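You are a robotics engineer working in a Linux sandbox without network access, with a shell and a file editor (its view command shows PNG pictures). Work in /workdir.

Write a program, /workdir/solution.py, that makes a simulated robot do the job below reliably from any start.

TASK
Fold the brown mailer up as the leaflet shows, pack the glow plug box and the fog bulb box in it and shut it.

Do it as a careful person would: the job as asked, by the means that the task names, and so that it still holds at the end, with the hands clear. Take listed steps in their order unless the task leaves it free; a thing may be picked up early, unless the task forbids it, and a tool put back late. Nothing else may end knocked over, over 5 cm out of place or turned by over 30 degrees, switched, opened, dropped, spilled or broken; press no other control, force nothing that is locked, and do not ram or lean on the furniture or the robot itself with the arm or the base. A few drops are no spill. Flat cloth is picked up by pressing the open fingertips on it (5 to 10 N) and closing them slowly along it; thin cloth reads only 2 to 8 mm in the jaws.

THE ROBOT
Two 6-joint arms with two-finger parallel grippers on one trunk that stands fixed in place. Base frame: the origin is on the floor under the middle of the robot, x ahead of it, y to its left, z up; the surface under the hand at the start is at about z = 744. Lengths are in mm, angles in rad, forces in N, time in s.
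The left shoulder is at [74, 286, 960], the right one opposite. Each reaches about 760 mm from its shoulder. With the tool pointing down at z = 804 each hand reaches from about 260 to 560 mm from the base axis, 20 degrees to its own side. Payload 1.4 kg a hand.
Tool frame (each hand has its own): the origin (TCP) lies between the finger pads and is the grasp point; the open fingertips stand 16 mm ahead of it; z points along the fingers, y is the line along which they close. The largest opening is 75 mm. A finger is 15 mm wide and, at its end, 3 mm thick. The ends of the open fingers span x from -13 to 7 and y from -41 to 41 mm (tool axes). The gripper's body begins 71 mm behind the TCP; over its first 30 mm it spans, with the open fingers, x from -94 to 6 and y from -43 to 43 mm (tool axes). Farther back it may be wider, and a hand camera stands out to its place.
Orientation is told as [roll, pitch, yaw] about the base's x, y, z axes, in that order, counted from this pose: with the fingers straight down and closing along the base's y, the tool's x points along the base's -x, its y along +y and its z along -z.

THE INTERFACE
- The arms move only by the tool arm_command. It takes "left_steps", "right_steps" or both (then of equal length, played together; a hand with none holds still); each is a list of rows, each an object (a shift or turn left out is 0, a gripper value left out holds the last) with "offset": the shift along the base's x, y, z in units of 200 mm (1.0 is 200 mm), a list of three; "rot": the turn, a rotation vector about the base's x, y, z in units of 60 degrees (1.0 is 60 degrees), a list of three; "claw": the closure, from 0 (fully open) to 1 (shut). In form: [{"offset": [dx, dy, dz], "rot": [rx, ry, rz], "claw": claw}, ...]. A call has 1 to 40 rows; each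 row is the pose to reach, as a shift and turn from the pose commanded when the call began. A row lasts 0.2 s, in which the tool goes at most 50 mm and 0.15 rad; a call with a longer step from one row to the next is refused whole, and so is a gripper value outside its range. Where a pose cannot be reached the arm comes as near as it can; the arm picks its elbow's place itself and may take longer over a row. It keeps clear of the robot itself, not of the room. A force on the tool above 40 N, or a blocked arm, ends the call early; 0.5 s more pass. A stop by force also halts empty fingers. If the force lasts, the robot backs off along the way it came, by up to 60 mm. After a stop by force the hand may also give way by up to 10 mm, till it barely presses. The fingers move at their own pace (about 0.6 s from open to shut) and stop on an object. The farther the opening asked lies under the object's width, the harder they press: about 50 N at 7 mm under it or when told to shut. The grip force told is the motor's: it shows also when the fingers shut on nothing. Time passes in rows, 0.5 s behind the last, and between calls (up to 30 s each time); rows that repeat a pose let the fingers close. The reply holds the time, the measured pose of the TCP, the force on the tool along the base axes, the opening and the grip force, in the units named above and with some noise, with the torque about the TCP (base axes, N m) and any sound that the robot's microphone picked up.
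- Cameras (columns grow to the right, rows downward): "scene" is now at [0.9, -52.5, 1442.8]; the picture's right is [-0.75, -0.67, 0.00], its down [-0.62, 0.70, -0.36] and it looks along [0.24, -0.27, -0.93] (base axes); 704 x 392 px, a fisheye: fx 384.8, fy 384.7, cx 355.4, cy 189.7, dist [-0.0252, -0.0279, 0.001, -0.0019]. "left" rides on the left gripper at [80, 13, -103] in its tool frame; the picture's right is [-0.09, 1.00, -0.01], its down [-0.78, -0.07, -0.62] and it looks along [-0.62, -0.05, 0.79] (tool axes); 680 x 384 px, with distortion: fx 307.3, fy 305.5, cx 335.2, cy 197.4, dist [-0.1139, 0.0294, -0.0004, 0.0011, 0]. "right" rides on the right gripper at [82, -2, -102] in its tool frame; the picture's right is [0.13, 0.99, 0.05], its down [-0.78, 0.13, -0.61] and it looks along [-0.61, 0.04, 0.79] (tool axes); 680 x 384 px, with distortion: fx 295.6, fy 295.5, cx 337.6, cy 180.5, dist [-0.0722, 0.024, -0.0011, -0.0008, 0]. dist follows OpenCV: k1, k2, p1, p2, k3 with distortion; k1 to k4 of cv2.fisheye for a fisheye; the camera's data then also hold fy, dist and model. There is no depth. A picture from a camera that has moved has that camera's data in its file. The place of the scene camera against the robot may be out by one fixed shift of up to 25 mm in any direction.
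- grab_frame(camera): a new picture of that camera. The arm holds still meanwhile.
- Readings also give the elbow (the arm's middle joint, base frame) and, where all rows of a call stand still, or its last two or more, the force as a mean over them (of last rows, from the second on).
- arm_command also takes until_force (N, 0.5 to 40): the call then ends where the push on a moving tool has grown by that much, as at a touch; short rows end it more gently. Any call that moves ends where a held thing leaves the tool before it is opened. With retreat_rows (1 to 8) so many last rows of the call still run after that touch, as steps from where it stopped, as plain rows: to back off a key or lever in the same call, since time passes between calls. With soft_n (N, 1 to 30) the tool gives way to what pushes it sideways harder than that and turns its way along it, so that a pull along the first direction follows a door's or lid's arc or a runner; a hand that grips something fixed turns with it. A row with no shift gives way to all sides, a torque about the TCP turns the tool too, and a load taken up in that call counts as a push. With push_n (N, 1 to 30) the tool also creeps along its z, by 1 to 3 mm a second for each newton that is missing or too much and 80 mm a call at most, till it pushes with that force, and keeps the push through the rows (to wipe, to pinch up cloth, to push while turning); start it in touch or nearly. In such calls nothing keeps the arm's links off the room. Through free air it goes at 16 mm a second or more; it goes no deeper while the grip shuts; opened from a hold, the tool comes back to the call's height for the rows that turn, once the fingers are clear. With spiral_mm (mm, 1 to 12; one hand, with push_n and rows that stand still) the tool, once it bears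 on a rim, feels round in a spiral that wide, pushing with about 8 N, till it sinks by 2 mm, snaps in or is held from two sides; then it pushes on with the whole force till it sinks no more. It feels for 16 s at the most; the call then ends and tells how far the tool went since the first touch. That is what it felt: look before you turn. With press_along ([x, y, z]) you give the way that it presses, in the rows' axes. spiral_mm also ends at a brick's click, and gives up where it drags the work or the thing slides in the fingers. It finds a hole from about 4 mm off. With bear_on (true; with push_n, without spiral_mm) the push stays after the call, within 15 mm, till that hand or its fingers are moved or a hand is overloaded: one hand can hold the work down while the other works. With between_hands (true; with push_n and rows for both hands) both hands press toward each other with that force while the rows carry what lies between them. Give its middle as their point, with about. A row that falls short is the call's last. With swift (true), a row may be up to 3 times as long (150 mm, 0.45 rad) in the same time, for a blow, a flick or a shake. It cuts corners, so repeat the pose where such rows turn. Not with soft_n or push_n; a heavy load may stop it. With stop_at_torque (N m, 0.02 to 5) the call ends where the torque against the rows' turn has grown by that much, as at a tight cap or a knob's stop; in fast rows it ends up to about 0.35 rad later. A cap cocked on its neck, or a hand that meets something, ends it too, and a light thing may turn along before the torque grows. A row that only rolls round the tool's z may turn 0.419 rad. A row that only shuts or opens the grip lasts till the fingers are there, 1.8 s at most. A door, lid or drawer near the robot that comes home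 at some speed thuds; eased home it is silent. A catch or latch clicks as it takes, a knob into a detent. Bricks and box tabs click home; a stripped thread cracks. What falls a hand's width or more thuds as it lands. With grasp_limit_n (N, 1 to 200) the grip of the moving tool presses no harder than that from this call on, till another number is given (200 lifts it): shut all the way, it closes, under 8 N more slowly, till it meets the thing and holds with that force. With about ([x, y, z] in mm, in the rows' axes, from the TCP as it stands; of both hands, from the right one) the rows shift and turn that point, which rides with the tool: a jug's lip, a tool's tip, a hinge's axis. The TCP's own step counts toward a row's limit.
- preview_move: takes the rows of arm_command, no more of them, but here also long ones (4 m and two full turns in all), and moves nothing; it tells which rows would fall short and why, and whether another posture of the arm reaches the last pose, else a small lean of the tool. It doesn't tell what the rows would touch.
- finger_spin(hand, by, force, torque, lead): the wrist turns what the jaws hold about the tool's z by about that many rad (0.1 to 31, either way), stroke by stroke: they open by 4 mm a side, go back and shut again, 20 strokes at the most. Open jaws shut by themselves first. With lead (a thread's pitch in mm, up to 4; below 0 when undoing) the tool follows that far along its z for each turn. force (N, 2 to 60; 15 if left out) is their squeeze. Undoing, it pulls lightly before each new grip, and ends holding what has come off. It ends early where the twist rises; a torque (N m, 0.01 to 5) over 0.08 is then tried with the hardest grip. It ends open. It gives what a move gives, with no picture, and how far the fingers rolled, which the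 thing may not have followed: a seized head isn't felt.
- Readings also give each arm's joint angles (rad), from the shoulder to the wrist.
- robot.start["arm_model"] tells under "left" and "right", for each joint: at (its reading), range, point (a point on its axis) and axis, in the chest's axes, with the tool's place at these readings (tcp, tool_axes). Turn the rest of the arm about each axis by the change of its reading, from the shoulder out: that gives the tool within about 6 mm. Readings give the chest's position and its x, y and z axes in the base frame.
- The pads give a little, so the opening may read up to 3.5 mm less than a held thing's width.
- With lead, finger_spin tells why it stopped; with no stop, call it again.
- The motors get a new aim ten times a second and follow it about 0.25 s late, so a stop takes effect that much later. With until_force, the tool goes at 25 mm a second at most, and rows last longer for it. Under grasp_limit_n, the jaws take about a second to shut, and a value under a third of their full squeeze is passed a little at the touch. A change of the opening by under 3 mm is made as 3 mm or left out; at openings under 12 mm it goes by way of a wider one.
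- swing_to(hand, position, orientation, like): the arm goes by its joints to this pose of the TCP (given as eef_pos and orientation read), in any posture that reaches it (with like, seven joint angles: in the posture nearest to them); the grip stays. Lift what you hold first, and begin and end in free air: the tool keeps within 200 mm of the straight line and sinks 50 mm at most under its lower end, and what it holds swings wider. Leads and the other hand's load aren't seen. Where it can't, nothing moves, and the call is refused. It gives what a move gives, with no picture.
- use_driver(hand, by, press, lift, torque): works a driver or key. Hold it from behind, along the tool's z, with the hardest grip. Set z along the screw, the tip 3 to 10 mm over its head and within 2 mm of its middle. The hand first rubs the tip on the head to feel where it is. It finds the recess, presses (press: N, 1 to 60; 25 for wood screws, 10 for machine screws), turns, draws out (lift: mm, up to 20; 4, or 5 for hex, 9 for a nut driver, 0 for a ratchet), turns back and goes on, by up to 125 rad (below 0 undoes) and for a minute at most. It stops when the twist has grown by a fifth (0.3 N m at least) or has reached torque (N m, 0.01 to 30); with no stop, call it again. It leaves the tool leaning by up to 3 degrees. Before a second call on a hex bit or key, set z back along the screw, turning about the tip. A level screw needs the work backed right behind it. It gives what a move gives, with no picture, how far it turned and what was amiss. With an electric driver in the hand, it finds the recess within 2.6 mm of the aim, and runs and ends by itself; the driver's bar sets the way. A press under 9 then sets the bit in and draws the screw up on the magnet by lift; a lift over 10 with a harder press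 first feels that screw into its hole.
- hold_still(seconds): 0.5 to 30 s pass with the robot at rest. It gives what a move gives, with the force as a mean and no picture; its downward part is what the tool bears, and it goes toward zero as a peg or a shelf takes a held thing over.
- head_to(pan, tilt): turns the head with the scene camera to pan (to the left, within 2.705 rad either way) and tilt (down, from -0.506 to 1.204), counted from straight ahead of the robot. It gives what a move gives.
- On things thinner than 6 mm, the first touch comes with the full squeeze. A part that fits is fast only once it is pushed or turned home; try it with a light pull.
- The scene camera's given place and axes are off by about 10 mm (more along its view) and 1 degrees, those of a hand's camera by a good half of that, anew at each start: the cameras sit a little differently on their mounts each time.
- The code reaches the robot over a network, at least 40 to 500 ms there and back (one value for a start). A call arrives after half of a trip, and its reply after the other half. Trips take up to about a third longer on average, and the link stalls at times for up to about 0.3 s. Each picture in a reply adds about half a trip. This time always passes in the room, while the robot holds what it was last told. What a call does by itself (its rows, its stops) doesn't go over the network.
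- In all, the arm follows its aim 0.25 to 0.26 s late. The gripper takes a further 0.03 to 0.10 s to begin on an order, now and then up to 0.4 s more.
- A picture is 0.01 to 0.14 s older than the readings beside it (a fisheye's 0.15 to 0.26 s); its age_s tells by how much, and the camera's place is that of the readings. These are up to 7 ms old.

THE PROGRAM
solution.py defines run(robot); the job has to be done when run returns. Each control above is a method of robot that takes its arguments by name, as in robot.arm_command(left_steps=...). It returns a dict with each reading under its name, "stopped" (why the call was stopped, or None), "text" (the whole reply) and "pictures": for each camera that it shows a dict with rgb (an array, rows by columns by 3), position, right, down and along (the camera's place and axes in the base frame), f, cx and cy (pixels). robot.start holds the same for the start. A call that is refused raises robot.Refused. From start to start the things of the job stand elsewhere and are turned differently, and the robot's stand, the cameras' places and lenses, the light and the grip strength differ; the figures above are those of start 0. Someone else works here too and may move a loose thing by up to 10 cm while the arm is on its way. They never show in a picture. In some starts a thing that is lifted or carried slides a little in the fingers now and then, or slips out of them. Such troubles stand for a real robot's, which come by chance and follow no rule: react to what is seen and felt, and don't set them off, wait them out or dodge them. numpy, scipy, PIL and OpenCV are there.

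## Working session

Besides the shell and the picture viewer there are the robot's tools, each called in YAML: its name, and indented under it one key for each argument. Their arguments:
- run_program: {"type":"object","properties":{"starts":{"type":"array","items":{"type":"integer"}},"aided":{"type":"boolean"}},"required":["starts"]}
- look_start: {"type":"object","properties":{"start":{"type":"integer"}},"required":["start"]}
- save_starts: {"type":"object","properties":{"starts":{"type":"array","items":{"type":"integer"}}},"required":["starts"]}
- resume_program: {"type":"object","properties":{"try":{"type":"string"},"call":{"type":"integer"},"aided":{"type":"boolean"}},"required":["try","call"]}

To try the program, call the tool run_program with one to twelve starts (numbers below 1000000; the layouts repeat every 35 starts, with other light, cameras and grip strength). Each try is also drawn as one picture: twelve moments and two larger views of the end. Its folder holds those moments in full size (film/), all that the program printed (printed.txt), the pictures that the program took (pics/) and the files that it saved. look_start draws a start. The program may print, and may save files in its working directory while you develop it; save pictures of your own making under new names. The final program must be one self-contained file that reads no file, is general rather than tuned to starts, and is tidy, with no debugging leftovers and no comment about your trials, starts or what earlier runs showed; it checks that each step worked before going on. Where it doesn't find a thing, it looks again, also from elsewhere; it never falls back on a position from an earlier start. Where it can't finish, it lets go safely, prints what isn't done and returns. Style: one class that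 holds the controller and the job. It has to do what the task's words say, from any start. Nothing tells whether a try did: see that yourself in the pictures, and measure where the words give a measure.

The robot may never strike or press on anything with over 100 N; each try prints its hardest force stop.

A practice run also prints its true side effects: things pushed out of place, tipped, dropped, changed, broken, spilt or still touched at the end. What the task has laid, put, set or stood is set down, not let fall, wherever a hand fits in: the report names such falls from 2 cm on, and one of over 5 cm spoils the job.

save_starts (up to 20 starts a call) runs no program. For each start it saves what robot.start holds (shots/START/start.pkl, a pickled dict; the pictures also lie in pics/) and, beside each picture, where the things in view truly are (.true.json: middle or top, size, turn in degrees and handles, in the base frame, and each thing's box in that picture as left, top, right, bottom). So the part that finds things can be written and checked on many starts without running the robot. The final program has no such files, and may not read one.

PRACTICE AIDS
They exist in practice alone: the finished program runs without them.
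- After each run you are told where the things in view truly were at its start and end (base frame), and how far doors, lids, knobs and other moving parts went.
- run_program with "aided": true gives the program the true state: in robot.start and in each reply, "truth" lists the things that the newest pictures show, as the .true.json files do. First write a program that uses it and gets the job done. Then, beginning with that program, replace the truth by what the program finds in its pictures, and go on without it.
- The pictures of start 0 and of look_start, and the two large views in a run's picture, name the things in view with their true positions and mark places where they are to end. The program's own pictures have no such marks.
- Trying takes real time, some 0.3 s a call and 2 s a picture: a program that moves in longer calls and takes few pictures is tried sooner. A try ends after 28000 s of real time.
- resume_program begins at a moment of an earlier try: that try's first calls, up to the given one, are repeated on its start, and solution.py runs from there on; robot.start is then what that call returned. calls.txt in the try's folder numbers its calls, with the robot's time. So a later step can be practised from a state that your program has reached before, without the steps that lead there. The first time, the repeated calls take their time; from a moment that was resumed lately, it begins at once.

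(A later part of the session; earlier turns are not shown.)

```bash
cd /workdir && cat src/b_motion.py src/c_calib.py
```

```text
class MailerJob:
    """The controller of the two arms and the job that they do."""

    def __init__(self, robot):
        self.robot = robot
        self.reading = robot.start
        self.arm_error = {hand: np.zeros(len(ARM_DOUBT)) for hand in SIDE}
        self.mount = {hand: inv(self.read_pose(hand)) @ stated_camera(robot.start['pictures'][hand])
                      for hand in SIDE}
        self.ordered = {hand: self.read_pose(hand) for hand in SIDE}
        self.opening = {hand: OPEN for hand in SIDE}
        self.mailer = pose((400, 0, 742))     # till it is seen, a frame over the table to move the hands in
        self.folds = {}                       # the angles of the creases that have been bent
        self.seen_folds = {}                  # as they were at the last look
        self.locked = {}                      # those of them that no longer change
        self.boxes = {}                       # pose and size of each
        self.packers = {}                     # the hand that looks after each box
        self.load = None                      # the hand that carries a box, and the box's width
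        self.contrast = {}                    # how much warmer than the table card looks to each camera
        self.clicks = 0
        self.grip_pitch = 0.
        self.scene_camera = self.backdrop = self.glare = self.edge = self.leaflet = None

    # ------------------------------------------------------------------------------------- motion
    def read_pose(self, hand):
        axes = Rotation.from_euler('xyz', self.reading[hand + '_orientation']).as_matrix() @ DOWN
        return pose(self.reading[hand + '_eef_pos'], axes, (0, 0, -TIP_AHEAD))

    def width(self, hand):
        return self.reading[hand + '_gripper_width']

    @staticmethod
    def corrected(hand, read, error):
        """Where a hand truly is when it reads this pose."""
        tip = pose_for(hand, joints_for(hand, read)[0] + error[6:12])
        return pose(tip[:3, 3] + error[:3], turn(error[3:6]) @ tip[:3, :3])

    def as_read(self, hand, tip):
        """What a hand reads when it is at this pose in the mailer's frame, and its joints' room."""
        error, tip = self.arm_error[hand], self.mailer @ tip
        joints, room = joints_for(hand, pose(tip[:3, 3] - error[:3], turn(-error[3:6]) @ tip[:3, :3]))
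        read = pose_for(hand, joints - error[6:12])
        return read, min(room + .06, joints_for(hand, read)[1])

    def where(self, hand):
        """The hand's pose in the mailer's frame."""
        return inv(self.mailer) @ self.corrected(hand, self.read_pose(hand), self.arm_error[hand])

    def goal(self, hand):
        """The pose last ordered, in the mailer's frame."""
        return inv(self.mailer) @ self.corrected(hand, self.ordered[hand], self.arm_error[hand])

    def within_reach(self, hand, tip, point=(0, 0, 0), room=.03):
        """The pose, leaning about its point as far as the robot's beam and the wrist's range demand."""
        place = carry(tip, point)
        for _ in range(40):
            if beam_room(self.as_read(hand, tip)[0]) > 0:
                break
            tip = pose(place, turn(.015 * self.mailer[1, :3]) @ tip[:3, :3], point)
        out = place - carry(inv(self.mailer), (60, 300 * SIDE[hand], 0))
        for tilt in range(50):
            leaning = pose(place, aim(0, tilt, np.degrees(np.arctan2(out[1], out[0]))) @ DOWN @ tip[:3, :3], point)
            if self.as_read(hand, leaning)[1] > room:
                if tilt > 14: log('LEAN', hand, tilt, place.round())  # DEV
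                return leaning
        log('UNREACHABLE', hand, place.round())  # DEV
        return tip

    def station(self, hand, place, axes, opening=0., finger=0, force=None, lowest=True):
        """What to order for a fingertip (-1, 1 or 0 for the middle) to be at a place and push with a force.

        With lowest, the place's height is that of the tip's lowest corner. The joints are springs,
        so the force comes from ordering them beyond the place."""
        point = np.array([-1.5, finger * opening / 2, 0])
        faces = (0, 3 * finger) if finger else (-opening / 2 - 3, opening / 2 + 3)
        tip = self.within_reach(hand, pose(place, axes, point), point, .05)
        tip[2, 3] -= lowest * min(tip[2, :3] @ (x, y, 0) for x in (-8, 8) for y in faces)
        if force is None:
            return tip, opening
        joints = joints_for(hand, self.mailer @ tip)[0]
        places = np.array([carry(pose_for(hand, joints + nudge), point) for nudge in 1e-4 * np.eye(7, 6)])
        torques = (places[:6] - places[6]) / 1e-4 @ self.mailer[:3, :3] @ force
        return inv(self.mailer) @ pose_for(hand, joints + torques / JOINT_STIFFNESS), opening

    def sided(self, hand, place, axes, opening=0., finger=0, force=None, lowest=True):
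        """A station told as for the left hand; the right hand gets its mirror image."""
        flip = np.diag([1, SIDE[hand], 1])
        return self.station(hand, flip @ place, flip @ axes @ flip, opening, finger * SIDE[hand],
                            None if force is None else flip @ force, lowest)

    def move(self, paths, pace=40., rest=0, **options):
        """Plays a path for each named hand, all in step, and tells whether they ran to their ends.

        A path is a list of stations in the mailer's frame: poses, or pairs of pose and opening.
        A row goes pace mm at most and turns in proportion; rest rows of standing still follow."""
        swing = .035 + pace / 450
        rows = {hand: [(self.goal(hand), self.opening[hand])] for hand in paths}
        for stations in zip(*paths.values()):
            legs, count = {}, 1
            for hand, station in zip(paths, stations):
                start, was = rows[hand][-1]
                end, opening = station if isinstance(station, tuple) else (station, was)
                step = to_vector(inv(start) @ end)
                count = max(count, int(np.ceil(max(norm(step[:3]) / pace, norm(step[3:]) / swing) - 1e-6)))
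                legs[hand] = start, end, was, opening
            for hand, (start, end, was, opening) in legs.items():
                rows[hand] += [(between(start, end, share), was + share * (opening - was))
                               for share in np.arange(1, count + 1) / count]
        tracks = {hand: self.track(hand, path + path[-1:] * (rest + 1)) for hand, path in rows.items()}
        for _ in range(5):
            long = np.flatnonzero(np.max([row_lengths(hand, track) for hand, track in tracks.items()], 0) > 1)
            tracks = {hand: np.insert(track, long + 1, (track[long] + track[long + 1]) / 2, 0) for hand, track in tracks.items()}
        return self.play({hand: with_lead(hand, track) for hand, track in tracks.items()}, options)

    def track(self, hand, path):
        """The joint angles and the opening for each row of a path."""
        reads = [self.ordered[hand]] + [self.as_read(hand, self.within_reach(hand, tip))[0] for tip, _ in path[1:]]
        return np.array([[*joints_for(hand, read)[0], opening] for read, (_, opening) in zip(reads, path)])

    def play(self, rows, options):
        """Sends rows to the arms. Card that springs out of the jaws ends a call, which is then taken up again."""
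        length = len(next(iter(rows.values())))
        if length > MOST_ROWS:
            return all(self.play({hand: path[first:first + MOST_ROWS] for hand, path in rows.items()}, options)
                       for first in range(0, length, MOST_ROWS))
        meant = {hand: rows.get(hand, [(self.ordered[hand], self.opening[hand])] * length) for hand in SIDE}
        steps = {}
        for hand, path in rows.items():
            start = self.ordered[hand]
            steps[hand + '_steps'] = [
                {'offset': ((read - start)[:3, 3] - TIP_AHEAD * (read - start)[:3, 2]).dot(1 / 200).tolist(),
                 'rot': (to_vector(read @ inv(start))[3:] / np.radians(60)).tolist(),
                 'claw': float(np.clip(1 - opening / OPEN, 0, 1))} for read, opening in path]
        self.reading = self.robot.arm_command(**steps, **options)
        self.clicks += self.reading['text'].count('click')
        stopped = self.reading['stopped'] or ''
        for hand, path in rows.items():
            self.ordered[hand], self.opening[hand] = path[-1]
        short = [hand for hand in SIDE if stopped or f'{hand} hand out of reach' in self.reading['text']]
        self.ordered.update({hand: self.read_pose(hand) for hand in short})
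        self.check_load()
        if 'left the tool' not in stopped:
            return not short
        row = min(int(re.search(r'\d+', stopped)[0]), length) - 1
        return self.play({hand: [(between(self.ordered[hand], path[row][0], share), path[row][1])
                                 for share in (1 / 3, 2 / 3)] + path[row:] for hand, path in meant.items()}, options)

    def check_load(self):
        """Notes when a carried box has left the jaws, which is a failure unless they were opened."""
        if self.load:
            hand, width = self.load
            if self.opening[hand] > 0 or self.width(hand) < width - 6:
                self.load = None
                require(self.opening[hand] > 0, 'a box has slipped out of the jaws')

    def shift(self, hand, by, **options):
        return self.move({hand: [pose(by) @ self.goal(hand)]}, **options)

    def settle(self, hand):
        """Makes up for what the joints' friction has kept a free hand short of its goal."""
        miss = (self.goal(hand) - self.where(hand))[:3, 3]
        if norm(miss) > 1.5:
            self.shift(hand, miss, rest=1)

    def in_room(self, place, axes):
        """A pose given in the robot's base frame, in the mailer's frame."""
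        return inv(self.mailer) @ pose(place, axes)

    def park(self, *hands):
        """Takes hands out of the head camera's view of the table."""
        self.move({hand: [(self.in_room((230, 400 * SIDE[hand], 960), aim(30 * SIDE[hand])), OPEN)]
                   for hand in hands or SIDE}, grasp_limit_n=200)

    # -------------------------------------------------------------- the flat blank as a yardstick
    def picture(self, camera):
        return self.robot.grab_frame(camera=camera)['pictures'][camera]

    def eye(self, camera):
        """Where a camera truly is in the room."""
        if camera == 'scene':
            return self.scene_camera
        return self.mailer @ self.where(camera) @ self.mount[camera] @ from_vector(self.arm_error[camera][12:])

    def top_view(self, picture, image, cell, height):
        """An image of the head camera laid out on a level plane: rows along x from 0, columns along y from -800."""
        x, y = np.mgrid[0:1000:cell, -800:800:cell]
        return sample(image, project(picture, self.scene_camera, np.stack([x, y, 0 * x + height], -1)))

    def search_blank(self, picture):
        """The flat blank's rough pose in a picture of the head camera, or None."""
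        cell, half, height = 5, 60, self.mailer[2, 3]
        warmth, light = (self.top_view(picture, image, cell, height) for image in warmth_and_light(picture))
        middle = np.s_[60:140, 80:240]
        warmth = warmth - np.nanpercentile(warmth[middle], 35)
        likely, best = (warmth < .8) & (light > np.nanpercentile(light[middle], 45)), (.6, None)
        for card, yaw in product([np.pad(np.float32(likely & (warmth > least)), half) for least in (.06, .13)], range(0, 360, 3)):
            shape = np.zeros((2 * half + 1, 2 * half + 1), np.float32)
            for *_, outline in PANELS.values():
                corners = outline @ flat_pose(0, 0, 0, yaw)[:2, :2].T / cell + half
                cv2.fillPoly(shape, [np.int32(np.round(16 * corners[:, ::-1]))], 1, shift=4)
            scores = cv2.matchTemplate(card, 2 * shape - cv2.dilate(shape, np.ones((9, 9))), cv2.TM_CCORR)
            row, column = np.unravel_index(scores.argmax(), scores.shape)
            if scores.max() / shape.sum() > best[0]:
                best = scores.max() / shape.sum(), flat_pose(row * cell, column * cell - 800, height, yaw)
        return best[1]

    def find_blank(self):
        """Turns the head till it has the flat blank in view."""
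        self.park()
        for pan, tilt in ((0, 1.03), (.3, 1.03), (-.3, 1.03), (0, .8)):
            self.reading = self.robot.head_to(pan=pan, tilt=tilt)
            picture = self.picture('scene')
            self.scene_camera = stated_camera(picture)
            found = self.search_blank(picture)
            if found is not None:
                self.mailer = found
                return
        raise Failure('the flat mailer is nowhere to be seen')

    def calibrate(self):
        """Looks at the blank from many sides and works out the errors of both arms and all cameras."""
        views = [((330, 130, 130), 0, 0, 0), ((340, 130, 70), 10, 28, 10), ((430, 170, 100), -10, 25, -70),
                 ((400, 200, 60), -10, 45, -80), ((480, 170, 100), -70, 22, -45), ((420, 160, 110), -120, 8, -110),
                 ((390, 230, 80), -90, 20, -90), ((340, 160, 80), -50, 0, 0)]
        middle = carry(self.mailer, (50, 0, 0))
        shift = np.array([np.clip(middle[0] - 450, -70, 20), np.clip(middle[1], -70, 70), middle[2]])
        shots = {hand: [] for hand in SIDE}
        self.arm_error = {hand: 0 * ARM_DOUBT for hand in SIDE}
        for place, yaw, tilt, toward in views:
            self.move({hand: [self.in_room(shift + np.multiply(place, (1, sign, 1)), aim(sign * yaw, tilt, sign * toward))]
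                       for hand, sign in SIDE.items()}, rest=1)
            for hand in SIDE:
                shots[hand].append(self.picture(hand))
        sights, tips = {}, {}
        for hand, pictures in shots.items():
            fits = [register_on_blank(picture, inv(self.mailer) @ stated_camera(picture)) for picture in pictures]
            sights[hand] = [(stated_camera(picture) @ inv(self.mount[hand]), camera)
                            for picture, (camera, agreeing) in zip(pictures, fits) if agreeing > 80]
            self.contrast[hand] = np.nanmedian([blank_contrast(picture, camera) for picture, (camera, _) in zip(pictures, fits)])
            brightest = np.float32(np.max([picture['rgb'][..., 0] for picture in pictures], 0))
            tips[hand] = [find_fingertip(brightest, near)
                          for near in project(pictures[0], self.mount[hand], FINGER_CORNERS)]
        if min(map(len, sights.values())) < 5:
            return False

        def unpack(x):
            return self.mailer @ flat_pose(*x[:4]), dict(zip(SIDE, x[4:].reshape(2, -1) * ARM_DOUBT))

        def misses(x):
            mailer, errors = unpack(x)
            result = []
            for hand, error in errors.items():
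                mount = self.mount[hand] @ from_vector(error[12:])
                result += list((project(shots[hand][0], mount, FINGER_CORNERS) - tips[hand]).ravel() / .4)
                for read, camera in sights[hand]:
                    miss = to_vector(mount @ inv(mailer @ camera) @ self.corrected(hand, read, error))
                    result += list(miss / [.7, .7, .7, .003, .003, .003])
            return np.r_[x[4:], result]

        fit = least_squares(misses, np.zeros(4 + 2 * len(ARM_DOUBT)), loss='soft_l1', f_scale=2.5, max_nfev=25)
        self.mailer, self.arm_error = unpack(fit.x)
        return np.percentile(abs(fit.fun), 90) < 3

    def survey(self):
        """Works out where the head camera truly is, and what else in its view may be taken for card."""
        self.park()
        picture = self.picture('scene')
        camera, agreeing = register_on_blank(picture, inv(self.mailer) @ self.scene_camera, 25)
        moved = norm((self.mailer @ camera - self.scene_camera)[:3, 3])
        self.scene_camera = self.mailer @ camera
        self.contrast['scene'] = blank_contrast(picture, camera)
        card = card_and_shade(picture, self.contrast['scene'])[0]
        blank = silhouette(mailer_outlines(picture, camera, 0 * STATE_DOUBT), tuple(map(slice, (0, 0), card.shape)))
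        elsewhere = cv2.dilate(blank, np.ones((13, 13))) == 0
        self.backdrop, self.glare = (cv2.dilate(np.uint8(alike & elsewhere), np.ones((5, 5))) > 0
                                     for alike in (card > .3, picture['rgb'][..., 2] > PALE))
        self.find_table(picture)
        return agreeing > 200 and moved < 80

    def hidden(self, picture):
        """The pixels of the head camera that the arms and their beam may cover."""
        beam = [(x, way * y, 920) for x, way in ((160, 1), (-100, -1)) for y in range(-360, 361, 90)]
        mask = cv2.fillPoly(np.zeros(picture['rgb'].shape[:2], np.uint8), [np.int32(project(picture, self.scene_camera, beam))], 1)
        for hand in SIDE:
            tip = self.mailer @ self.where(hand)
            camera, body, wrist = np.c_[carry(tip, HAND_BALLS[:, :3]), HAND_BALLS[:, 3] + 4]
            joint = wrist + (0, 0, 50, 50)
            for ends in (((*tip[:3, 3], self.opening[hand] / 2 + 12), body), (body, wrist), (camera, wrist), (joint, joint),
                         (joint - (0, 0, 0, 40), (*self.reading[hand + '_elbow'], 65))):
                for *place, radius in np.linspace(*ends, 8):
                    pixel = np.nan_to_num(project(picture, self.scene_camera, place), nan=-999)
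                    cv2.circle(mask, np.int32(pixel), int(picture['f'] * radius / norm(place - self.scene_camera[:3, 3])), 1, -1)
        return mask > 0

    def look(self, by='scene', **held):
        """Finds where the mailer lies and how far each crease is folded, but for those held at known angles."""
        picture, level, fixed = self.picture(by), self.mailer[2, 3], {**self.locked, **held}
        camera = pose((0, 0, -level)) @ self.eye(by)
        card, shade = card_and_shade(picture, self.contrast[by])
        known = np.ones_like(card)
        if by == 'scene':
            brown = (card > .95) & (picture['rgb'][..., 2] < PALE)
            known *= (brown | ~self.hidden(picture)) & ((card < .05) | ~self.backdrop & (brown | ~self.glare))
        else:
            cv2.fillPoly(known, [np.int32(project(picture, self.mount[by], FINGER_OUTLINE * (1, side, 1))) for side in (1, -1)], 0)
        for patch in (patch for hue in BOX_HUE.values() for patch in colour_patches(picture, hue)):
            for thickness in (-1, 4):
                cv2.drawContours(known, [np.int32(patch + .5)], 0, 0, thickness)
        self.folds.update(fixed)
        expected, unchanged = (np.array([*self.mailer[:2, 3], yaw_of(self.mailer), *(folds.get(name, 0) for name in CREASES)])
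                               for folds in (self.folds, {**self.seen_folds, **fixed}))
        free = np.array([True] * 3 + [name in self.folds and name not in fixed for name in CREASES])
        fit = partial(fit_mailer, picture, camera, cv2.merge([card, card * shade]), known, free)
        unlike, state = fit(expected)
        for guess in (expected, unchanged):
            if unlike > .04:
                other = fit(search_mailer(picture, camera, (2 * card - 1) * known, guess))
                unlike, state = other if other[0] < .7 * unlike else (unlike, state)
        self.unlike = unlike  # DEV
        require(unlike < .15, 'the mailer is not seen as it should be')
        self.mailer = flat_pose(*state[:2], level, state[2])
        self.folds = {name: angle for name, angle in zip(CREASES, state[3:]) if name in self.folds}
        self.seen_folds = dict(self.folds)

    def look_again(self, **held):
        """A look in the midst of a step, which can't go on if the mailer has left its place."""
        before = self.mailer
        self.look(**held)
        require(self.lies_at(before, 1.8), 'the mailer has moved')

    def angle(self, *creases):
        """The least angle of these creases."""
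        return min(self.folds.get(name, 0) for name in creases)

    def find_table(self, picture):
        """Notes what bounds the free part of the table: its near edge, and the foot of the bright leaflet."""
        cell = 2
        warmth, light = (self.top_view(picture, image, cell, self.mailer[2, 3]) for image in warmth_and_light(picture))
        around = carry(self.mailer, RIM + 25 * RIM_OUT)[:, 1::-1] / cell + (800 / cell, 0)
        things = cv2.dilate(np.uint8(abs(warmth - np.nanmedian(sample(warmth, around))) > .2), np.ones((13, 13)))
        slope = np.nan_to_num(gaussian_filter1d(np.log(light + 20), 1, 0, order=1)) * (things == 0)
        ridge = abs(slope) == cv2.dilate(abs(slope), np.ones((5, 1)))
        x, y = np.mgrid[0:1000:cell, -800:800:cell]
        near = ridge & (abs(slope) > .02) & (x > BEAM_SHADOW) & (abs(y) < 550)
        far = ridge & (slope > .04) & (x > 520) & (x < 900) & (abs(y) < 450)
        self.edge = strongest_line(x[near], y[near], 100, 400)[0]
        line, ends = strongest_line(x[far], y[far], 540, 900)
        self.leaflet = np.array([(np.polyval(line, y), y) for y in np.arange(ends[0] - 40, ends[1] + 40, 10)])
```

```bash
cd /workdir && cat src/e_fold.py
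```

```text
    # ------------------------------------------------------------------------ ways to handle card
    def require_card(self, hand, part, layers=1):
        require(self.width(hand) > (layers - .6) * CARD, f'the {hand} hand has missed the {part}')

    def hold_down(self, hand, spot, axes, force=24., over=110):
        """Presses shut fingers on a spot of the mailer."""
        self.move({hand: [self.sided(hand, (*spot, z), axes) for z in (over, 25)]})
        self.move({hand: [self.sided(hand, (*spot, CARD), axes, force=(0, 0, -push)) for push in (0, 3, force)]}, pace=10)

    def withdraw(self, *hands, over=110):
        """Takes the load off hands, lifts them and brings them to their sides of the mailer."""
        eased = {hand: self.where(hand) for hand in hands}
        self.move({hand: [eased[hand], pose((0, 0, max(over - eased[hand][2, 3], 1))) @ eased[hand],
                          self.in_room((330, 290 * SIDE[hand], self.mailer[2, 3] + 150), aim(0, 10, 0))]
                   for hand in hands}, pace=35)

    def lift_edge(self, hand, way, pushes, pitches, opening):
        """Sets the outer fingertip on the table beside an edge, and takes the edge along a way by friction."""
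        def at(place, force=None, pitch=pitches[0]):
            return self.sided(hand, place, pitched(aim(0, 6, -90), pitch), opening, 1, force)

        beside = way[0] + (0, 8, 0)
        self.move({hand: [at(beside + (0, 0, z)) for z in (80, 15)]})
        self.move({hand: [at(beside), at(beside, (0, 0, -4))]}, pace=8, rest=1)
        self.move({hand: [at(way[0], (0, -7, -4)), at(way[0], (0, -5, -3))]}, pace=8)
        self.move({hand: list(map(at, way, pushes, pitches))[1:]}, pace=8)

    # ------------------------------------------------------------------------ front and back wall
    def reach_for_ear(self, pitch):
        """Holds the blank down with the left hand, and gets the right hand's jaws round the front ear."""
        self.hold_down('left', (-22, 60), aim(-105, 20, -110))
        self.look_again()
        front = self.angle('front')
        if self.angle(HANDLE) < 38 and front < 12:
            self.raise_ear()
        else:
            self.grip_pitch = front + pitch
            tip = self.by_ear(front, 60)[0]
            self.move({'right': [(pose(by) @ tip, 60) for by in ((-10, -60, 90), (-10, -20, 55), (0, -20, 0))]}, pace=25)
            self.move({'right': [self.by_ear(front, 24)]}, pace=6)

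    def raise_ear(self):
        def under(angle, depth, push):
            place = on_panel('front ear', (-84, 148.2, 0), 0, angle) - (0, 0, depth)
            return self.sided('right', place, aim(0, 15, -90), min(60, 105 - angle), 1, (0, -push * cos(angle), 0))

        angles = np.arange(0, 61, 10)
        way = [on_panel('front ear', (-80, 148.2, 0), 0, angle) for angle in angles]
        self.lift_edge('right', way, -4.5 * np.c_[0 * angles, cos(angles), sin(angles)], 0 * angles, 60)
        self.move({'right': [self.sided('right', place, aim(0, 10, -90), 60, 1) for place in ((-80, 135, 52), (-84, 156, 30), (-84, 156, 6))]
                   + [under(angle, max(15, angle - 58), 2) for angle in (22, 35, 50, 65, 80)]}, pace=10)
        self.folds[HANDLE] = 45

    def grip_ear(self, angle, pitch):
        self.move({'right': [(self.goal('right'), 24)]})
        self.grip_pitch = angle + pitch
        self.move({'right': [self.by_ear(angle, 24)] * 2 + [self.by_ear(angle)]}, pace=15, rest=1)
        self.require_card('right', HANDLE)

    def release_ear(self, angle):
        self.move({'right': [self.by_ear(angle), self.by_ear(angle, 24)]}, pace=10)
        self.move({'right': [(pose(by) @ self.goal('right'), 60) for by in ((0, -14, 0), (-10, -14, 55))]}, pace=20)
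        self.folds[HANDLE] = 51

    def raise_front(self):
        """The wall's crease is too stiff to lift it by its edge, so an ear serves as a handle."""
        self.reach_for_ear(37)
        for start, end, rest in ((0, 50, 22), (21, 71, 36), (35, 85, 45))[np.digitize(self.angle('front'), (12, 28)):]:
            self.grip_ear(start, 37)
            self.move({'right': [self.by_ear(angle, pull=2) for angle in np.linspace(start, end, 9)]}, pace=10)
            self.move({'right': [self.by_ear(angle) for angle in np.linspace(end, rest, 5)]}, pace=10)
            self.folds['front'] = rest - 5
        self.release_ear(42)
        self.withdraw(*SIDE)
        self.look()
        require(self.angle('front') > 27, 'the front wall does not stay up')

    def by_ear(self, angle, opening=0., pull=0.):
        """The right hand's station at the front ear, with the front wall at an angle to the table."""
        return self.sided('right', on_panel('front', (-80, 96, 17), angle), aim(0, self.grip_pitch - angle, 0), opening,
                          force=(pull * sin(angle), 0, pull * cos(angle)))

    def under_flap(self, angle, bend=0., push=0., off=(0, 0, 0)):
        """The left hand's station with its lower finger under the side of the tuck flap."""
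        axes = aim(0, 62, -90)
        place = on_panel('flap', (236, 83, -8 * sin(angle + bend)), angle, bend) + 22 * axes[:, 2] + off
        return self.sided('left', place, axes, OPEN, 1, push * np.array([-sin(angle), 0, cos(angle)]))

    def raise_back(self):
        """Rocks the blank up by its ear to get a finger under the tuck flap, then lifts lid and back wall."""
        start, lying = max(self.angle('back') - 4, 6), self.angle('back') < 8
        if lying:
            self.reach_for_ear(4)
            self.grip_ear(self.angle('front') + 3, 4)
            self.withdraw('left')
            self.look_again()
        self.move({'left': [self.under_flap(start, off=(3, 40, z)) for z in (70, 0)]}, pace=30)
        if lying:
            self.move({'right': [self.by_ear(self.grip_pitch - drop) for drop in (18, 28, 36)]}, pace=10)
        self.move({'left': [self.under_flap(start)]}, pace=15)
        if lying:
            self.release_ear(self.grip_pitch - 18)
        self.hold_down('right', (-12, 25), aim(-85, 24, -25), 20)
        self.move({'left': [self.under_flap(angle, min(12, angle - 5), 1.5) for angle in np.linspace(start + 4, 80, 15)]}, pace=16)
        self.move({'left': [self.under_flap(*both) for both in ((70, 8), (60, 5), (50, 2), (40, 0), (32, 0))]
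                   + [self.under_flap(32, off=(0, 70, 0))]}, pace=12)
        self.folds['back'] = 35
        self.withdraw('left', over=150)
        self.withdraw('right')
        self.look()
        require(self.angle('back') > 24, 'the back wall does not stay up')

    def by_wall(self, hand, angle, opening=0., up=0.):
        """A hand's station astride the front wall on its own side, clear of a side wall that hangs half rolled."""
        depth, y = (39, 54) if hand + ' top' in self.folds.keys() - self.locked else (27, 60)
        steep = max(angle, 56)
        axes = pitched(aim(-90, 22, -90), (90 - steep) * (1 - up / 110))
        place = on_panel('front', (-56.5 - depth, y, CARD / 2), angle) - (0, 0, 4)
        place += (53 - depth) / 2 * sin(steep - angle) * np.array([-sin(steep), 0, -cos(steep)])
        place[2] = max(place[2] - opening / 2 * cos(steep), 7)
        return self.sided(hand, place + (-min(up, 45) * cos(steep), 0, up), axes, opening)

    def grip_front(self, hand):
        """Takes hold of the front wall, sets it upright and draws the mailer square with it."""
        now = self.angle('front')
        wide = np.interp(now, (60, 85), (46, 32))
        self.move({hand: [self.by_wall(hand, now, wide, up) for up in (110, 45)]})
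        self.move({hand: [self.by_wall(hand, now, opening) for opening in (wide, 30, 17, 17)]
                   + [self.by_wall(hand, max(now, 56))]}, pace=14, rest=1)
        self.require_card(hand, 'front wall')
        self.turn_front(hand, max(now, 56), UPRIGHT + 1)
        self.mailer = self.workplace(425, 0)
        self.move({hand: [self.by_wall(hand, UPRIGHT + 1)]}, pace=12)
        self.look_again(front=UPRIGHT)

    def turn_front(self, hand, start, end):
        self.move({hand: [self.by_wall(hand, angle) for angle in np.linspace(start, end, 4)]}, pace=10)
        self.folds['front'] = end

    def release_front(self, hand, stays_up):
        """Lets go of the front wall; one that nothing else holds up is eased back first."""
        if not stays_up:
            self.turn_front(hand, UPRIGHT, 56)
            self.folds['front'] = 45
        self.move({hand: [self.by_wall(hand, self.angle('front'), 32 if stays_up else 40, up) for up in (0, 0, 45, 70)]}, pace=16)
        self.withdraw(hand)

    def behind_flap(self, hand, angle, bend=0., push=0., out=0.):
        """A hand's station with its shut fingers lying behind the side of the tuck flap."""
        yaw = np.interp(angle, (20, 80), (31, 0))     # a flap that lies low is far away
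        axes = aim(yaw, 66, yaw - 90)
        thick = np.interp(angle + bend, (0, 90, 150), (8, 8, 5))
        place = on_panel('flap', (236, 83 + out, -thick), angle, bend) + 22 * axes[:, 2]
        return self.sided(hand, place + (0, 0, np.interp(angle, (80, 120), (0, 8))), axes,
                          force=push * np.array([-sin(angle), 0, cos(angle)]))

    def set_back(self):
        """Bends the back wall far over, so that it springs back to about upright."""
        self.hold_down('right', (-5, 146), aim(0, 32, -75))
        self.look_again()
        start = self.angle('back') - 10
        self.move({'left': [self.behind_flap('left', start, out=out) for out in (90, 0)]}, pace=30)
        for _ in range(5):
            self.move({'left': [self.behind_flap('left', angle, min(14, (angle - start) / 3), 1.5)
                                for angle in np.linspace(start, 139, 14)]}, pace=20)
            self.move({'left': [self.behind_flap('left', angle, (angle - 70) / 5) for angle in np.linspace(135, 68, 9)]}, pace=12)
            start = 68
        self.folds['back'] = 82
        self.shift('left', (0, 90, 0), pace=25)
        self.withdraw(*SIDE)
        self.look()
        require(self.angle('back') > 75, 'the back wall does not stay upright')

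    def nudge_back(self, hand):
        start = min(self.angle('back') - 10, 70)
        self.move({hand: [self.behind_flap(hand, start, out=out) for out in (90, 0)]}, pace=30)
        self.move({hand: [self.behind_flap(hand, angle) for angle in (70, 80, 90, 96, 90, 85, 80, 75, 70)]}, pace=8)
        self.move({hand: [self.behind_flap(hand, 70, out=90)]})
        self.folds['back'] = 82

    def lean_lid(self, hand):
        """Bends the lid back while the back wall is held, which takes its wings out of the side walls' way."""
        self.move({hand: [self.behind_flap(hand, 110, out=out) for out in (90, 0)]}, pace=30)
        self.move({hand: [self.behind_flap(hand, angle) for angle in (95, 67, 85, 102)]}, pace=12)
        self.move({hand: [self.behind_flap(hand, 102, out=100)]})
        self.folds['lid'] = -13

    # ---------------------------------------------------------------------------- ears and sides
    def fold_ear(self, hand, wall):
        """Bends an ear far over with shut fingers, so that it springs back to about square."""
        def behind(angle, push=0., up=0., gap=0.):
            point = (72, 134, -7) if wall == 'back' else (-75, 134, -7 - gap)
            place, ahead = (on_panel(wall + ' ear', point, self.folds[wall], angle + more) for more in (0, 1))
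            yaw = np.interp(angle, (0, 120), (0, 48))
            axes = aim(yaw, 48, yaw - 90) if wall == 'back' else pitched(aim(0, 20, -90), min(.75 * yaw, 26))
            return self.sided(hand, place - up * axes[:, 2], axes, force=push * (ahead - place) / norm(ahead - place))

        ear = f'{hand} {wall} ear'
        start, end = self.angle(ear) - 20, 184 if wall == 'back' else 156
        self.folds['back'] = min(self.folds['back'], 72)
        self.move({hand: [behind(start, up=up, gap=20) for up in (110, 50)]})
        self.move({hand: [behind(start, gap=20)] + [behind(angle, 1.5) for angle in np.linspace(start + 10, end, 14)]}, pace=10)
        self.move({hand: [behind(angle) for angle in np.linspace(end - 6, 62, 12)]}, pace=10)
        self.folds[ear] = 90
        self.move({hand: [behind(62, up=80)]})

    def rock_mailer(self, hand, angle):
        """Lifts the side of the mailer that is away from the hand that holds it."""
        edge = (0, 200 * SIDE[hand], 0)
        self.move({hand: [pose(edge, turn([-SIDE[hand] * np.radians(angle), 0, 0]), edge) @ self.goal(hand)]}, pace=10)

    def by_side(self, hand, y, z, lean, opening=0., push=(0, 0)):
        """A hand's station with its inner fingertip in the plane across the side wall."""
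        axes = aim(0, lean, -90) @ DOWN @ aim(0, 26 if opening else np.interp(lean, (25, 50), (26, 0)))
        return self.sided(hand, (-6, y, z), axes, opening, -1, (0, *push))

    def on_side(self, hand, angle, bend=0., push=0., reach=28.):
        """A hand's station with its inner fingertip on the side wall's inner half, which is bent over so far."""
        inner, slope = max(bend / 10, bend - 98), angle + bend
        _, y, z = on_panel('inner', (0, 158 + reach, np.interp(slope, (90, 180), (-4, 0))), angle, bend - inner, inner)
        lean = np.interp(slope, (30, 90, 150, 195, 220), (52, 25, 18, 15, 8))
        span = np.interp(bend, (0, 50, 95, 125), (100, 110, 110, 101)) - y
        return self.by_side(hand, y, z, lean, max(span, 0) / cos(lean), (-push * max(sin(slope), 0), push * cos(slope)))

    def raise_side(self, hand):
        """Gets a finger under a side wall, raises it and lets it spring back halfway."""
        self.move({hand: [self.by_side(hand, 235, z, 52) for z in (70, 20)]})
        self.rock_mailer(OTHER[hand], 7)
        self.move({hand: [self.by_side(hand, y, 8, 52) for y in (228, 188)]}, pace=12)
        self.rock_mailer(OTHER[hand], -7)
        self.move({hand: [self.on_side(hand, angle, push=1) for angle in range(10, 91, 10)]}, pace=14)
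        self.move({hand: [self.on_side(hand, angle) for angle in (70, 50, 25)] + [self.on_side(hand, 25, reach=88)]}, pace=20)
        self.folds[hand + ' outer'] = 40

    def fold_ears(self, hand):
        """Folds in both ears of a side, and raises the side wall beside them halfway."""
        self.grip_front(OTHER[hand])
        for wall in ('back', 'front'):
            if self.angle(f'{hand} {wall} ear') < 84:
                self.fold_ear(hand, wall)
        self.withdraw(hand)
        self.look_again(front=UPRIGHT)
        require(self.angle(hand + ' back ear', hand + ' front ear') > 80, f'the {hand} ears do not stay in')
        if self.angle(hand + ' outer') < 30:
            self.raise_side(hand)
            self.withdraw(hand)
        self.release_front(OTHER[hand], False)
        self.look()
        require(self.angle(hand + ' outer') > 27, f'the {hand} wall does not stay up')

    def astride_side(self, hand, angle, out=0., opening=47., push=0.):
        """A hand's station with its jaws round the bend of a side wall that hangs half rolled."""
        _, y, z = on_panel('outer', (0, 166 + out, 39), angle)
        return self.by_side(hand, y, z, min(120 - angle, 64), opening, (-push * sin(angle), push * cos(angle)))

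    def roll_side(self, hand):
        """Rolls the inner half of a side wall over the ears, and squeezes the two halves together down at the tabs.

        The fingertip starts near the two creases and slides away from them, so that the lower one bends first."""
        start, bent = self.angle(hand + ' outer'), self.angle(hand + ' top') + self.angle(hand + ' inner')
        if bent < 50:
            self.move({hand: [self.on_side(hand, angle, reach=reach) for angle, reach in ((35, 98), (22, 88), (22, 22))]})
            self.move({hand: [self.on_side(hand, angle, 0, 1, 18) for angle in range(30, 91, 10)]}, pace=14)
            self.move({hand: [self.on_side(hand, 90, *stage) for stage in np.linspace((12, 3.5, 19), (130, 2, 35), 9)]}, pace=8)
        else:
            self.move({hand: [self.astride_side(hand, start, out, 62) for out in (70, 30, 0)]}, pace=25)
            self.move({hand: [self.astride_side(hand, angle, push=3) for angle in np.linspace(start, 90, 6)]
                       + [self.by_side(hand, 63, z, lean, 38, (-2.5, 0)) for z, lean in ((33, 8), (12, 0))]}, pace=8)
        self.clicks *= bent > 150
        self.move({hand: [self.by_side(hand, y, 7, 0, 101 - y) for y in (63, 63, 63, 70, 77, 84, 84)]
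                   + [self.by_side(hand, 95, 13, 0)]}, pace=8, rest=1)
        self.folds.update({hand + ' outer': 55, hand + ' top': 48, hand + ' inner': 60})     # unless the tabs take

    def lock_side(self, hand):
        """Leans the squeezing jaws, which drives the inner half down, till its tabs have clicked into the floor and sit home."""
        for _ in range(4):
            clicked = self.clicks > 1
            self.move({hand: [self.by_side(hand, y, 13, -lean, push=(0, -12)) for y, lean in ((95, 0), (95, 0), (110, 7), (115, 26), (115, 26))]}, pace=6)
            self.move({hand: [self.by_side(hand, *stage)
                              for stage in ((100, 17, -16, 22), (92, 15, -10, 26), (91, 13, 0, 24), (95, 13, 0))]}, pace=12, rest=2)
            if clicked:
                break
        self.move({hand: [self.by_side(hand, y, z, 0, opening)
                          for y, z, opening in ((78, 13, 34), (78, 14, 34), (45, 30, OPEN), (45, 95, OPEN))]}, pace=20)
        self.withdraw(hand)
        require(self.clicks > 1, f'the tabs of the {hand} wall do not click home')
        locked = {f'{hand} {name}': angle for name, angle in ROLLED.items()}
        self.look(**locked)
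        self.locked.update(locked, **{'front': 89, 'back': 91} if self.locked else {})

    def by_ears(self, hand, place, opening=0., push=0.):
        """A hand's station astride the gap between the two ears on its side."""
        axes = aim(0, 36, 0)
        return self.sided(hand, place + TIP_AHEAD * axes[:, 2], axes, opening, force=(0, 0, -push))

    def pinch_ears(self, hand, x):
        """Draws both ears of a side down, which sets front and back wall upright, and keeps hold of them."""
        self.move({hand: [self.by_side(hand, 200, 130, 25)] + [self.by_ears(hand, (-3, 95, z), 28) for z in (105, 65)]})
        self.move({hand: [self.by_ears(hand, (x, 95, 30), 28)]}, pace=14, rest=1)
        self.settle(hand)
        self.move({hand: [(self.goal(hand), 0)]}, rest=7, grasp_limit_n=12)
        self.require_card(hand, 'ears')
        self.move({hand: [self.by_ears(hand, (-4, 95, 15), push=16)]}, pace=6, rest=2)
        self.move({hand: [self.by_ears(hand, (-4, 95, 15), push=6)]}, rest=2, grasp_limit_n=200)

    def ease_ears(self, hand):
        """Lifts the pinched ears just off the floor, or their walls would lean into the side wall's way."""
        self.hold_down(OTHER[hand], (-5, 22), aim(0, 34, -42), 20)
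        tip, heights = self.where(hand), []
        for pull in (0, *np.arange(4, 17, 1.5)):
            lifted = self.station(hand, carry(tip, (-1.5, 0, 0)) + (0, 0, 4), tip[:3, :3], force=(0, 0, pull), lowest=False)
            self.move({hand: [lifted]}, pace=6, rest=2, grasp_limit_n=12)
            heights.append(self.where(hand)[2, 3])
            if heights[-1] > heights[0] + 3:
                break
        self.move({hand: [self.where(hand)]}, rest=2, grasp_limit_n=200)
        self.withdraw(OTHER[hand])

    def release_ears(self, hand):
        self.move({hand: [self.by_ears(hand, (-3, 95, z), 28) for z in (21, 21, 21, 65, 105)]
                   + [self.by_side(hand, 200, 130, 25, 28)]}, pace=25)

    def roll_left_side(self):
        """The first side wall only goes over its ears while the other hand keeps front and back wall upright."""
        self.grip_front('left')
        self.turn_front('left', UPRIGHT, 92)
        for x, gain in ((-1, 4.5), (1, 4), (2, 3), (3, 1)):
            self.nudge_back('right')
            self.look_again(front=90)
            sprung = self.angle('back')
            self.pinch_ears('right', x)
            self.look_again(front=90, lid=self.angle('lid'), flap=self.angle('flap'))
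            if self.angle('back') > sprung + gain:
                break
            self.release_ears('right')
            self.withdraw('right')
        else:
            raise Failure('the back wall does not come upright')
        self.release_front('left', True)
        self.lean_lid('left')
        self.ease_ears('right')
        self.look_again()
        require(self.angle('front') > 68, 'the front wall has slipped back')
        self.roll_side('left')
        self.release_ears('right')
        self.lock_side('left')

    def roll_right_side(self):
        self.grip_front('left')
        self.roll_side('right')
        self.release_front('left', True)
        self.lock_side('right')
```

```bash
cd /workdir && cat src/d_slide.py src/f_pack.py
```

```text
    # -------------------------------------------------------------------------------- making room
    def drag(self, ways, yaws, press, over):
        """Presses shut fingers on a thing and takes it along, each hand through places in the room.

        The fingertips trail, so that friction eases them instead of wedging them, and their lag is made up at the end."""
        def at(hand, step, height=0., down=0., along=0.):
            heading = ways[hand][-1] - ways[hand][0]
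            axes = pitched(aim(yaws[step], -12, np.degrees(np.arctan2(heading[1], heading[0]))), 10)
            tip = self.in_room(ways[hand][step] + (0, 0, height), axes)
            force = along * heading / (norm(heading) + 3) - (0, 0, down)
            return self.station(hand, tip[:3, 3], tip[:3, :3], force=force @ self.mailer[:3, :3])

        done = (self.move({hand: [at(hand, 0, height) for height in (over, 25)] for hand in ways})
                and self.move({hand: [at(hand, 0, 5), at(hand, 0, 0, press)]
                               + [at(hand, step, 0, press, .6 * press) for step in range(len(yaws))] for hand in ways}, pace=16))
        for _ in range(2):
            lags = {hand: (carry(inv(self.mailer), way[-1]) - self.where(hand)[:3, 3]) * (1, 1, 0) for hand, way in ways.items()}
            wedged = any(norm(self.reading[hand + '_wrist_force']) > 20 for hand in ways)
            done = (done and not wedged and max(map(norm, lags.values())) > 5
                    and self.move({hand: [pose(lag) @ self.goal(hand)] for hand, lag in lags.items()}, pace=10))
        self.move({hand: [pose((0, 0, rise)) @ self.where(hand) for rise in (0, 20, over)] for hand in ways}, pace=25)

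    def on_table(self, places):
        """How far places lie behind the table's near edge."""
        return places[..., 0] - np.polyval(self.edge, places[..., 1])

    def leaflet_room(self, mailer):
        """How far the mailer at a pose stays from the leaflet, which leans back."""
        poses = panel_poses(self.folds)
        corners = carry(mailer, np.vstack([carry(poses[name], np.c_[panel[3], 0 * panel[3][:, 0]]) for name, panel in PANELS.items()]))
        gaps = self.leaflet - corners[:, None, :2] + np.outer(corners[:, 2] - mailer[2, 3], (.2, 0))[:, None]
        return np.maximum(gaps[..., 0], abs(gaps[..., 1]) - 5).min()

    def workplace(self, best, yaw):
        """The pose ahead of the robot, near a distance, where the mailer is on the table and clear of the leaflet."""
        def merit(mailer):
            borne = self.on_table(carry(mailer, [(-45, 70, 0), (-45, -70, 0)] + [(-85, -160, 0)] * bool(yaw))).min()
            return min(borne, self.leaflet_room(mailer), 25) - .2 * abs(mailer[0, 3] - best)

        return max((flat_pose(x, 0, self.mailer[2, 3], yaw) for x in range(best - 20, 430, 5)), key=merit)

    def slide_toward(self, target, most_turn):
        """One stroke that takes the mailer toward a pose, with the hands on the spots where they reach best."""
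        start, flat = self.mailer, self.angle('back') < 10
        twist = np.clip(yaw_of(inv(start) @ target), -most_turn, most_turn)
        ways = [[pose((1 - share) * carry(start, HUB) + share * (carry(target, HUB) - (nearer, 0, 0)),
                      turn([0, 0, np.radians(yaw_of(start) + share * angle)]), HUB) for share in np.linspace(0, 1, 7)]
                for angle, nearer in ((twist, 0), (twist, 15), (twist, 30), (0, 30))]
        way = max(ways, key=lambda way: min(12, *map(self.leaflet_room, way[1:])))
        spots = np.array([(x, y, CARD) for x in range(-20 if self.folds else -80, 241, 20) for y in range(-180, 181, 20)
                          if abs(x) <= 20 or flat and abs(y) <= 60])
        places = np.array([carry(frame, spots) for frame in way])
        unfit = (norm(places[..., :2] - (400, 0), axis=2) + abs(places[..., 0] - 400)
                 + 10 * np.maximum(0, np.maximum(25 - self.on_table(places), 315 - places[..., 0]))).max(0)
        crowded = 10 * np.maximum(0, 215 - (places[:, :, None, 1] - places[:, None, :, 1]).min(0))
        chosen = divmod((unfit + unfit[:, None] + crowded).argmin(), len(spots))
        strokes = norm(places[-1] - places[0], axis=1)[:, None] + .1
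        places[-1] += (places[-1] - places[-2]) * 6 / strokes * np.interp(strokes, (0, 7, 50), (0, 8, 26))     # fingers slip
        self.drag({hand: places[:, spot] for hand, spot in zip(SIDE, chosen)},
                  np.linspace(-.5, .5, len(way)) * yaw_of(inv(start) @ way[-1]), 6, 110 if self.folds else 50)
        self.mailer = way[-1]

    def lies_at(self, target, slack=1.):
        return norm((self.mailer - target)[:2, 3] / (14, 20)) < slack and abs(yaw_of(inv(self.mailer) @ target)) < 5 * slack

    def is_parked(self, hand, kind):
        box, size = self.boxes[kind]
        return (min(carry(box, BOX_CORNERS * size)[:, 1] * SIDE[hand]) > WORK_WIDTH
                and self.handier_end(hand, kind)[1] > .04)

    def draw_box_near(self, hand, kind):
        """Drags a box that the hand can't get astride of a little way."""
        box, size = self.boxes[kind]
        top = carry(box, (0, 0, size[2]))
        way = (max(380, np.polyval(self.edge, 350 * SIDE[hand]) + 80), 350 * SIDE[hand], top[2]) - top
        yaw = np.copysign(90, top[1] - 300 * SIDE[hand])
        self.drag({hand: top + np.outer((-3, 40, 85), way / norm(way))}, [yaw] * 3, 3, 60)

    def parking_spot(self, hand):
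        y = (WORK_WIDTH + 45) * SIDE[hand]
        return flat_pose(max(360, np.polyval(self.edge, y) + 85), y, self.mailer[2, 3], 0)

    def set_aside(self, hand, kind):
        """Sets a held box down on its hand's side of the table."""
        for height, pace in ((22, 25), (5, 8)):
            self.move({hand: [self.by_box(hand, self.parking_spot(hand), BOX_PITCH[kind], height=height)]}, pace=pace)
        self.move({hand: [(pose((0, 0, rise)) @ self.where(hand), OPEN) for rise in (0, 0, 0, 0, 60)]}, pace=25, grasp_limit_n=200)

    def park_box(self, hand, kind):
        """Gets a box on its way to the side, and tells whether there was room for that."""
        if np.any(np.all(abs(carry(inv(self.parking_spot(hand)) @ self.mailer, RIM)[:, :2]) < (65, 45), 1)):
            return False
        if self.take_box(hand, kind):
            self.set_aside(hand, kind)
        self.park(hand)
        return True

    def make_room(self):
        """Sets the boxes aside and lays the blank askew ahead of the robot, as front and back wall are best raised."""
        target = self.workplace(365, 32)
        for _ in range(16):
            self.park()
            self.look()
            for kind in BOX_HUE:
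                self.search_box(kind)
            self.packers = dict(zip(sorted(self.boxes, key=lambda kind: -self.boxes[kind][0][1, 3]), SIDE))
            astray = [(hand, kind) for kind, hand in self.packers.items() if not self.is_parked(hand, kind)]
            if not astray and self.lies_at(target):
                return
            if not any(self.park_box(*both) for both in astray):
                self.slide_toward(target, 0 if astray else 60)
        raise Failure('there is no room to fold the mailer')

    def arrange(self):
        """Looks at the mailer and brings it to where it is best worked on, by the means that its state allows."""
        for _ in range(8):
            self.look()
            target = self.workplace(365, 32) if self.angle('back') < 22 else self.workplace(425, 0)
            tray = self.angle('back') > 70 or 'left back ear' in self.folds
            if self.lies_at(target, 2 if tray else 1.2) or self.angle('lid') > 20:
                return
            if tray:
                hand = 'left' if self.mailer[1, 3] > 0 else 'right'
                self.grip_front(hand)
                self.release_front(hand, bool(self.locked))
            else:
                self.slide_toward(target, 60)
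                self.withdraw(*SIDE)
        raise Failure('the mailer does not stay in its place')


    # -------------------------------------------------------------------------------------- boxes
    def find_box(self, kind, camera='scene'):
        """Looks for a box on its broad or narrow face, notes its pose and size, and tells whether it showed whole."""
        picture, eye, level, fits = self.picture(camera), self.eye(camera), self.mailer[2, 3], []
        for patch in colour_patches(picture, BOX_HUE[kind]):
            x, y, _ = on_level(picture, eye, (patch.min(0) + patch.max(0)) / 2, level + 14)
            if not (120 < x < 800 and abs(y) < 750):
                continue
            unseen = 22 * self.is_inside((x, y, level))     # behind the front wall
            for (order, odds), yaw in product((([0, 1, 2], 1), ([0, 2, 1], 2)), (0, 60, 120)):
                size = BOX_SIZE[kind][order]
                box, scaled, miss = fit_box(picture, eye, patch, flat_pose(x, y, level + unseen, yaw), size - (0, 0, .85 * unseen),
                                            (30, 30, .3, .003, .003, 1, .06))
                if abs(scaled[0] / size[0] - 1) < .17 and odds * miss < (2.4 if camera == 'scene' else 4):
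                    fits.append((odds * miss, pose((0, 0, -unseen)) @ box, size * scaled[0] / size[0]))
        if fits:
            self.boxes[kind] = min(fits, key=lambda fit: fit[0])[1:]
        self.fits = fits  # DEV
        return bool(fits)

    def search_box(self, kind):
        """Finds a box with the head camera or, where the robot hides it from that, with the hands' cameras."""
        if self.find_box(kind):
            return
        for x, y, yaw in ((300, 290, 80), (320, 260, -60), (420, 300, 10)):
            self.move({hand: [self.in_room((x, y * sign, self.mailer[2, 3] + 180), aim(yaw * sign))] for hand, sign in SIDE.items()}, rest=1)
            if any(self.find_box(kind, camera) for camera in (*SIDE, 'scene')):
                return
        raise Failure(f'the {kind} is nowhere to be seen')

    def by_box(self, hand, box, pitch, opening=0., height=7., along=3.):
        """A hand's station astride a box with this pose in the room."""
        box = inv(self.mailer) @ box
        return self.station(hand, carry(box, (along, 0, height)), box[:3, :3] @ aim(0, pitch, 0), opening)

    def handier_end(self, hand, kind, like=None):
        """A box's pose, turned end for end if that suits the hand or is more like a given one, and the joints' room."""
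        ends = [self.boxes[kind][0] @ flat_pose(0, 0, 0, yaw) for yaw in (0, 180)]
        ends = [end for end in ends if like is None or abs(yaw_of(inv(like) @ end)) <= 90]
        rooms = [min(self.as_read(hand, inv(self.mailer) @ tip)[1], beam_room(tip) / 200)
                 for tip in (end @ pose((3, 0, 10), aim(0, BOX_PITCH[kind], 0)) for end in ends)]
        return ends[np.argmax(rooms)], max(rooms)

    def is_inside(self, place):
        """Whether a place in the room is between the finished walls."""
        return bool(self.locked) and np.all(abs(carry(inv(self.mailer), place)[:2]) < (50, 88))

    def is_packed(self, kind):
        return self.is_inside(self.boxes[kind][0][:3, 3])

    def take_box(self, hand, kind):
        """Has a close look at a box, and picks it up gently or else draws it nearer. Tells whether it is in the jaws."""
        (box, room), pitch, inside = self.handier_end(hand, kind), BOX_PITCH[kind], self.is_packed(kind)
        for _ in range(0 if inside else 3):
            self.move({hand: [self.by_box(hand, box, 0, OPEN, 80, -25)]}, rest=1)
            if not self.find_box(kind, hand):
                return False
            expected, (box, room) = box, self.handier_end(hand, kind, box)
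            if norm((box - expected)[:3, 3]) < 20:
                break
        if room < .015:
            self.park(hand)
            if not inside and self.handier_end(hand, kind)[1] < .1:
                self.draw_box_near(hand, kind)
            return False
        opening, above = (self.boxes[kind][1][1] + 14, 95) if inside else (OPEN, 55)
        self.move({hand: [self.by_box(hand, box, pitch, opening, height) for height in (above, 7)]}, pace=20)
        self.move({hand: [self.by_box(hand, box, pitch)]}, rest=2, grasp_limit_n=BOX_GRIP)
        self.move({hand: [self.by_box(hand, box, pitch, height=22)]}, pace=15)
        require(self.width(hand) > 20, f'the {hand} hand has missed the {kind}')
        self.load = hand, self.width(hand)
        return True

    def box_in_hand(self, hand, kind):
        """The held box's pose in the hand's frame, as the hand's camera sees it."""
        pitch = BOX_PITCH[kind]
        guess = inv(pose((3, 0, 7 + 8 * sin(pitch)), aim(0, pitch, 0), (-1.5, 0, 0)))
        picture, eye = self.picture(hand), inv(self.mailer @ self.where(hand)) @ self.eye(hand)
        fits = [fit_box(picture, eye, patch, guess, self.boxes[kind][1], (10, 1, 3, .02, .1, .02, .005))
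                for patch in colour_patches(picture, BOX_HUE[kind])]
        log('in hand',[(to_vector(inv(guess)@f[0])*[1,1,1,57,57,57],round(f[2],1)) for f in fits if f[2]<9])  # DEV
        return min([(guess, None, 6)] + fits, key=lambda fit: fit[2])[0]

    def put_in(self, hand, kind, yaw, *places):
        """Sets the held box down on the mailer's floor, slides it to a last place and lets go."""
        axes = pitched(aim(yaw, BOX_PITCH[kind], yaw), 4 * abs(sin(yaw)))
        self.move({hand: [pose((0, 0, 70)) @ self.goal(hand), self.sided(hand, (-20, 230, 90), aim(0, BOX_PITCH[kind], 0))]})
        foot = self.box_in_hand(hand, kind)[:3, 3]
        self.look()

        def over(place, height):
            return pose((*place, CARD + height), axes, foot)

        self.move({hand: [over((-25, 190 * SIDE[hand]), 78), over(places[0], 72)]})
        self.move({hand: [over(places[0], height) for height in (35, 8, 3)] + [over(places[-1], height) for height in (3, -2)]}, pace=10)
        require(carry(self.where(hand), foot)[2] < 16, f'the {kind} does not go down to the floor')
        self.move({hand: [(self.where(hand), self.width(hand) + 7)]}, rest=1)
        self.move({hand: [pose(by) @ self.goal(hand) for by in ((0, 0, 30), (0, 0, 75))]}, pace=15, grasp_limit_n=200)
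        self.withdraw(hand)

    def pack(self, kind):
        """The fog bulb box goes along a side wall, the glow plug box across the rest of the floor."""
        hand, side = self.packers[kind], SIDE[self.packers[GLOW]]
        for _ in range(3):
            self.park()
            self.search_box(kind)
            if self.take_box(hand, kind):
                break
        else:
            raise Failure(f'the {hand} hand does not get at the {kind}')
        self.boxes[kind][1][1] = self.width(hand) + 1
        width = self.boxes[FOG][1][1]
        if kind == FOG:
            self.put_in(hand, kind, 0, (4, -side * (64 - width / 2)))
        else:
            self.put_in(hand, kind, -90 * side, (-3, side * (26 + width) / 2), (3, side * width / 2))
        self.look()
        require(not self.find_box(kind) or self.is_packed(kind), f'the {kind} lies outside the mailer')
        self.boxes[FOG][1][1] = width
```

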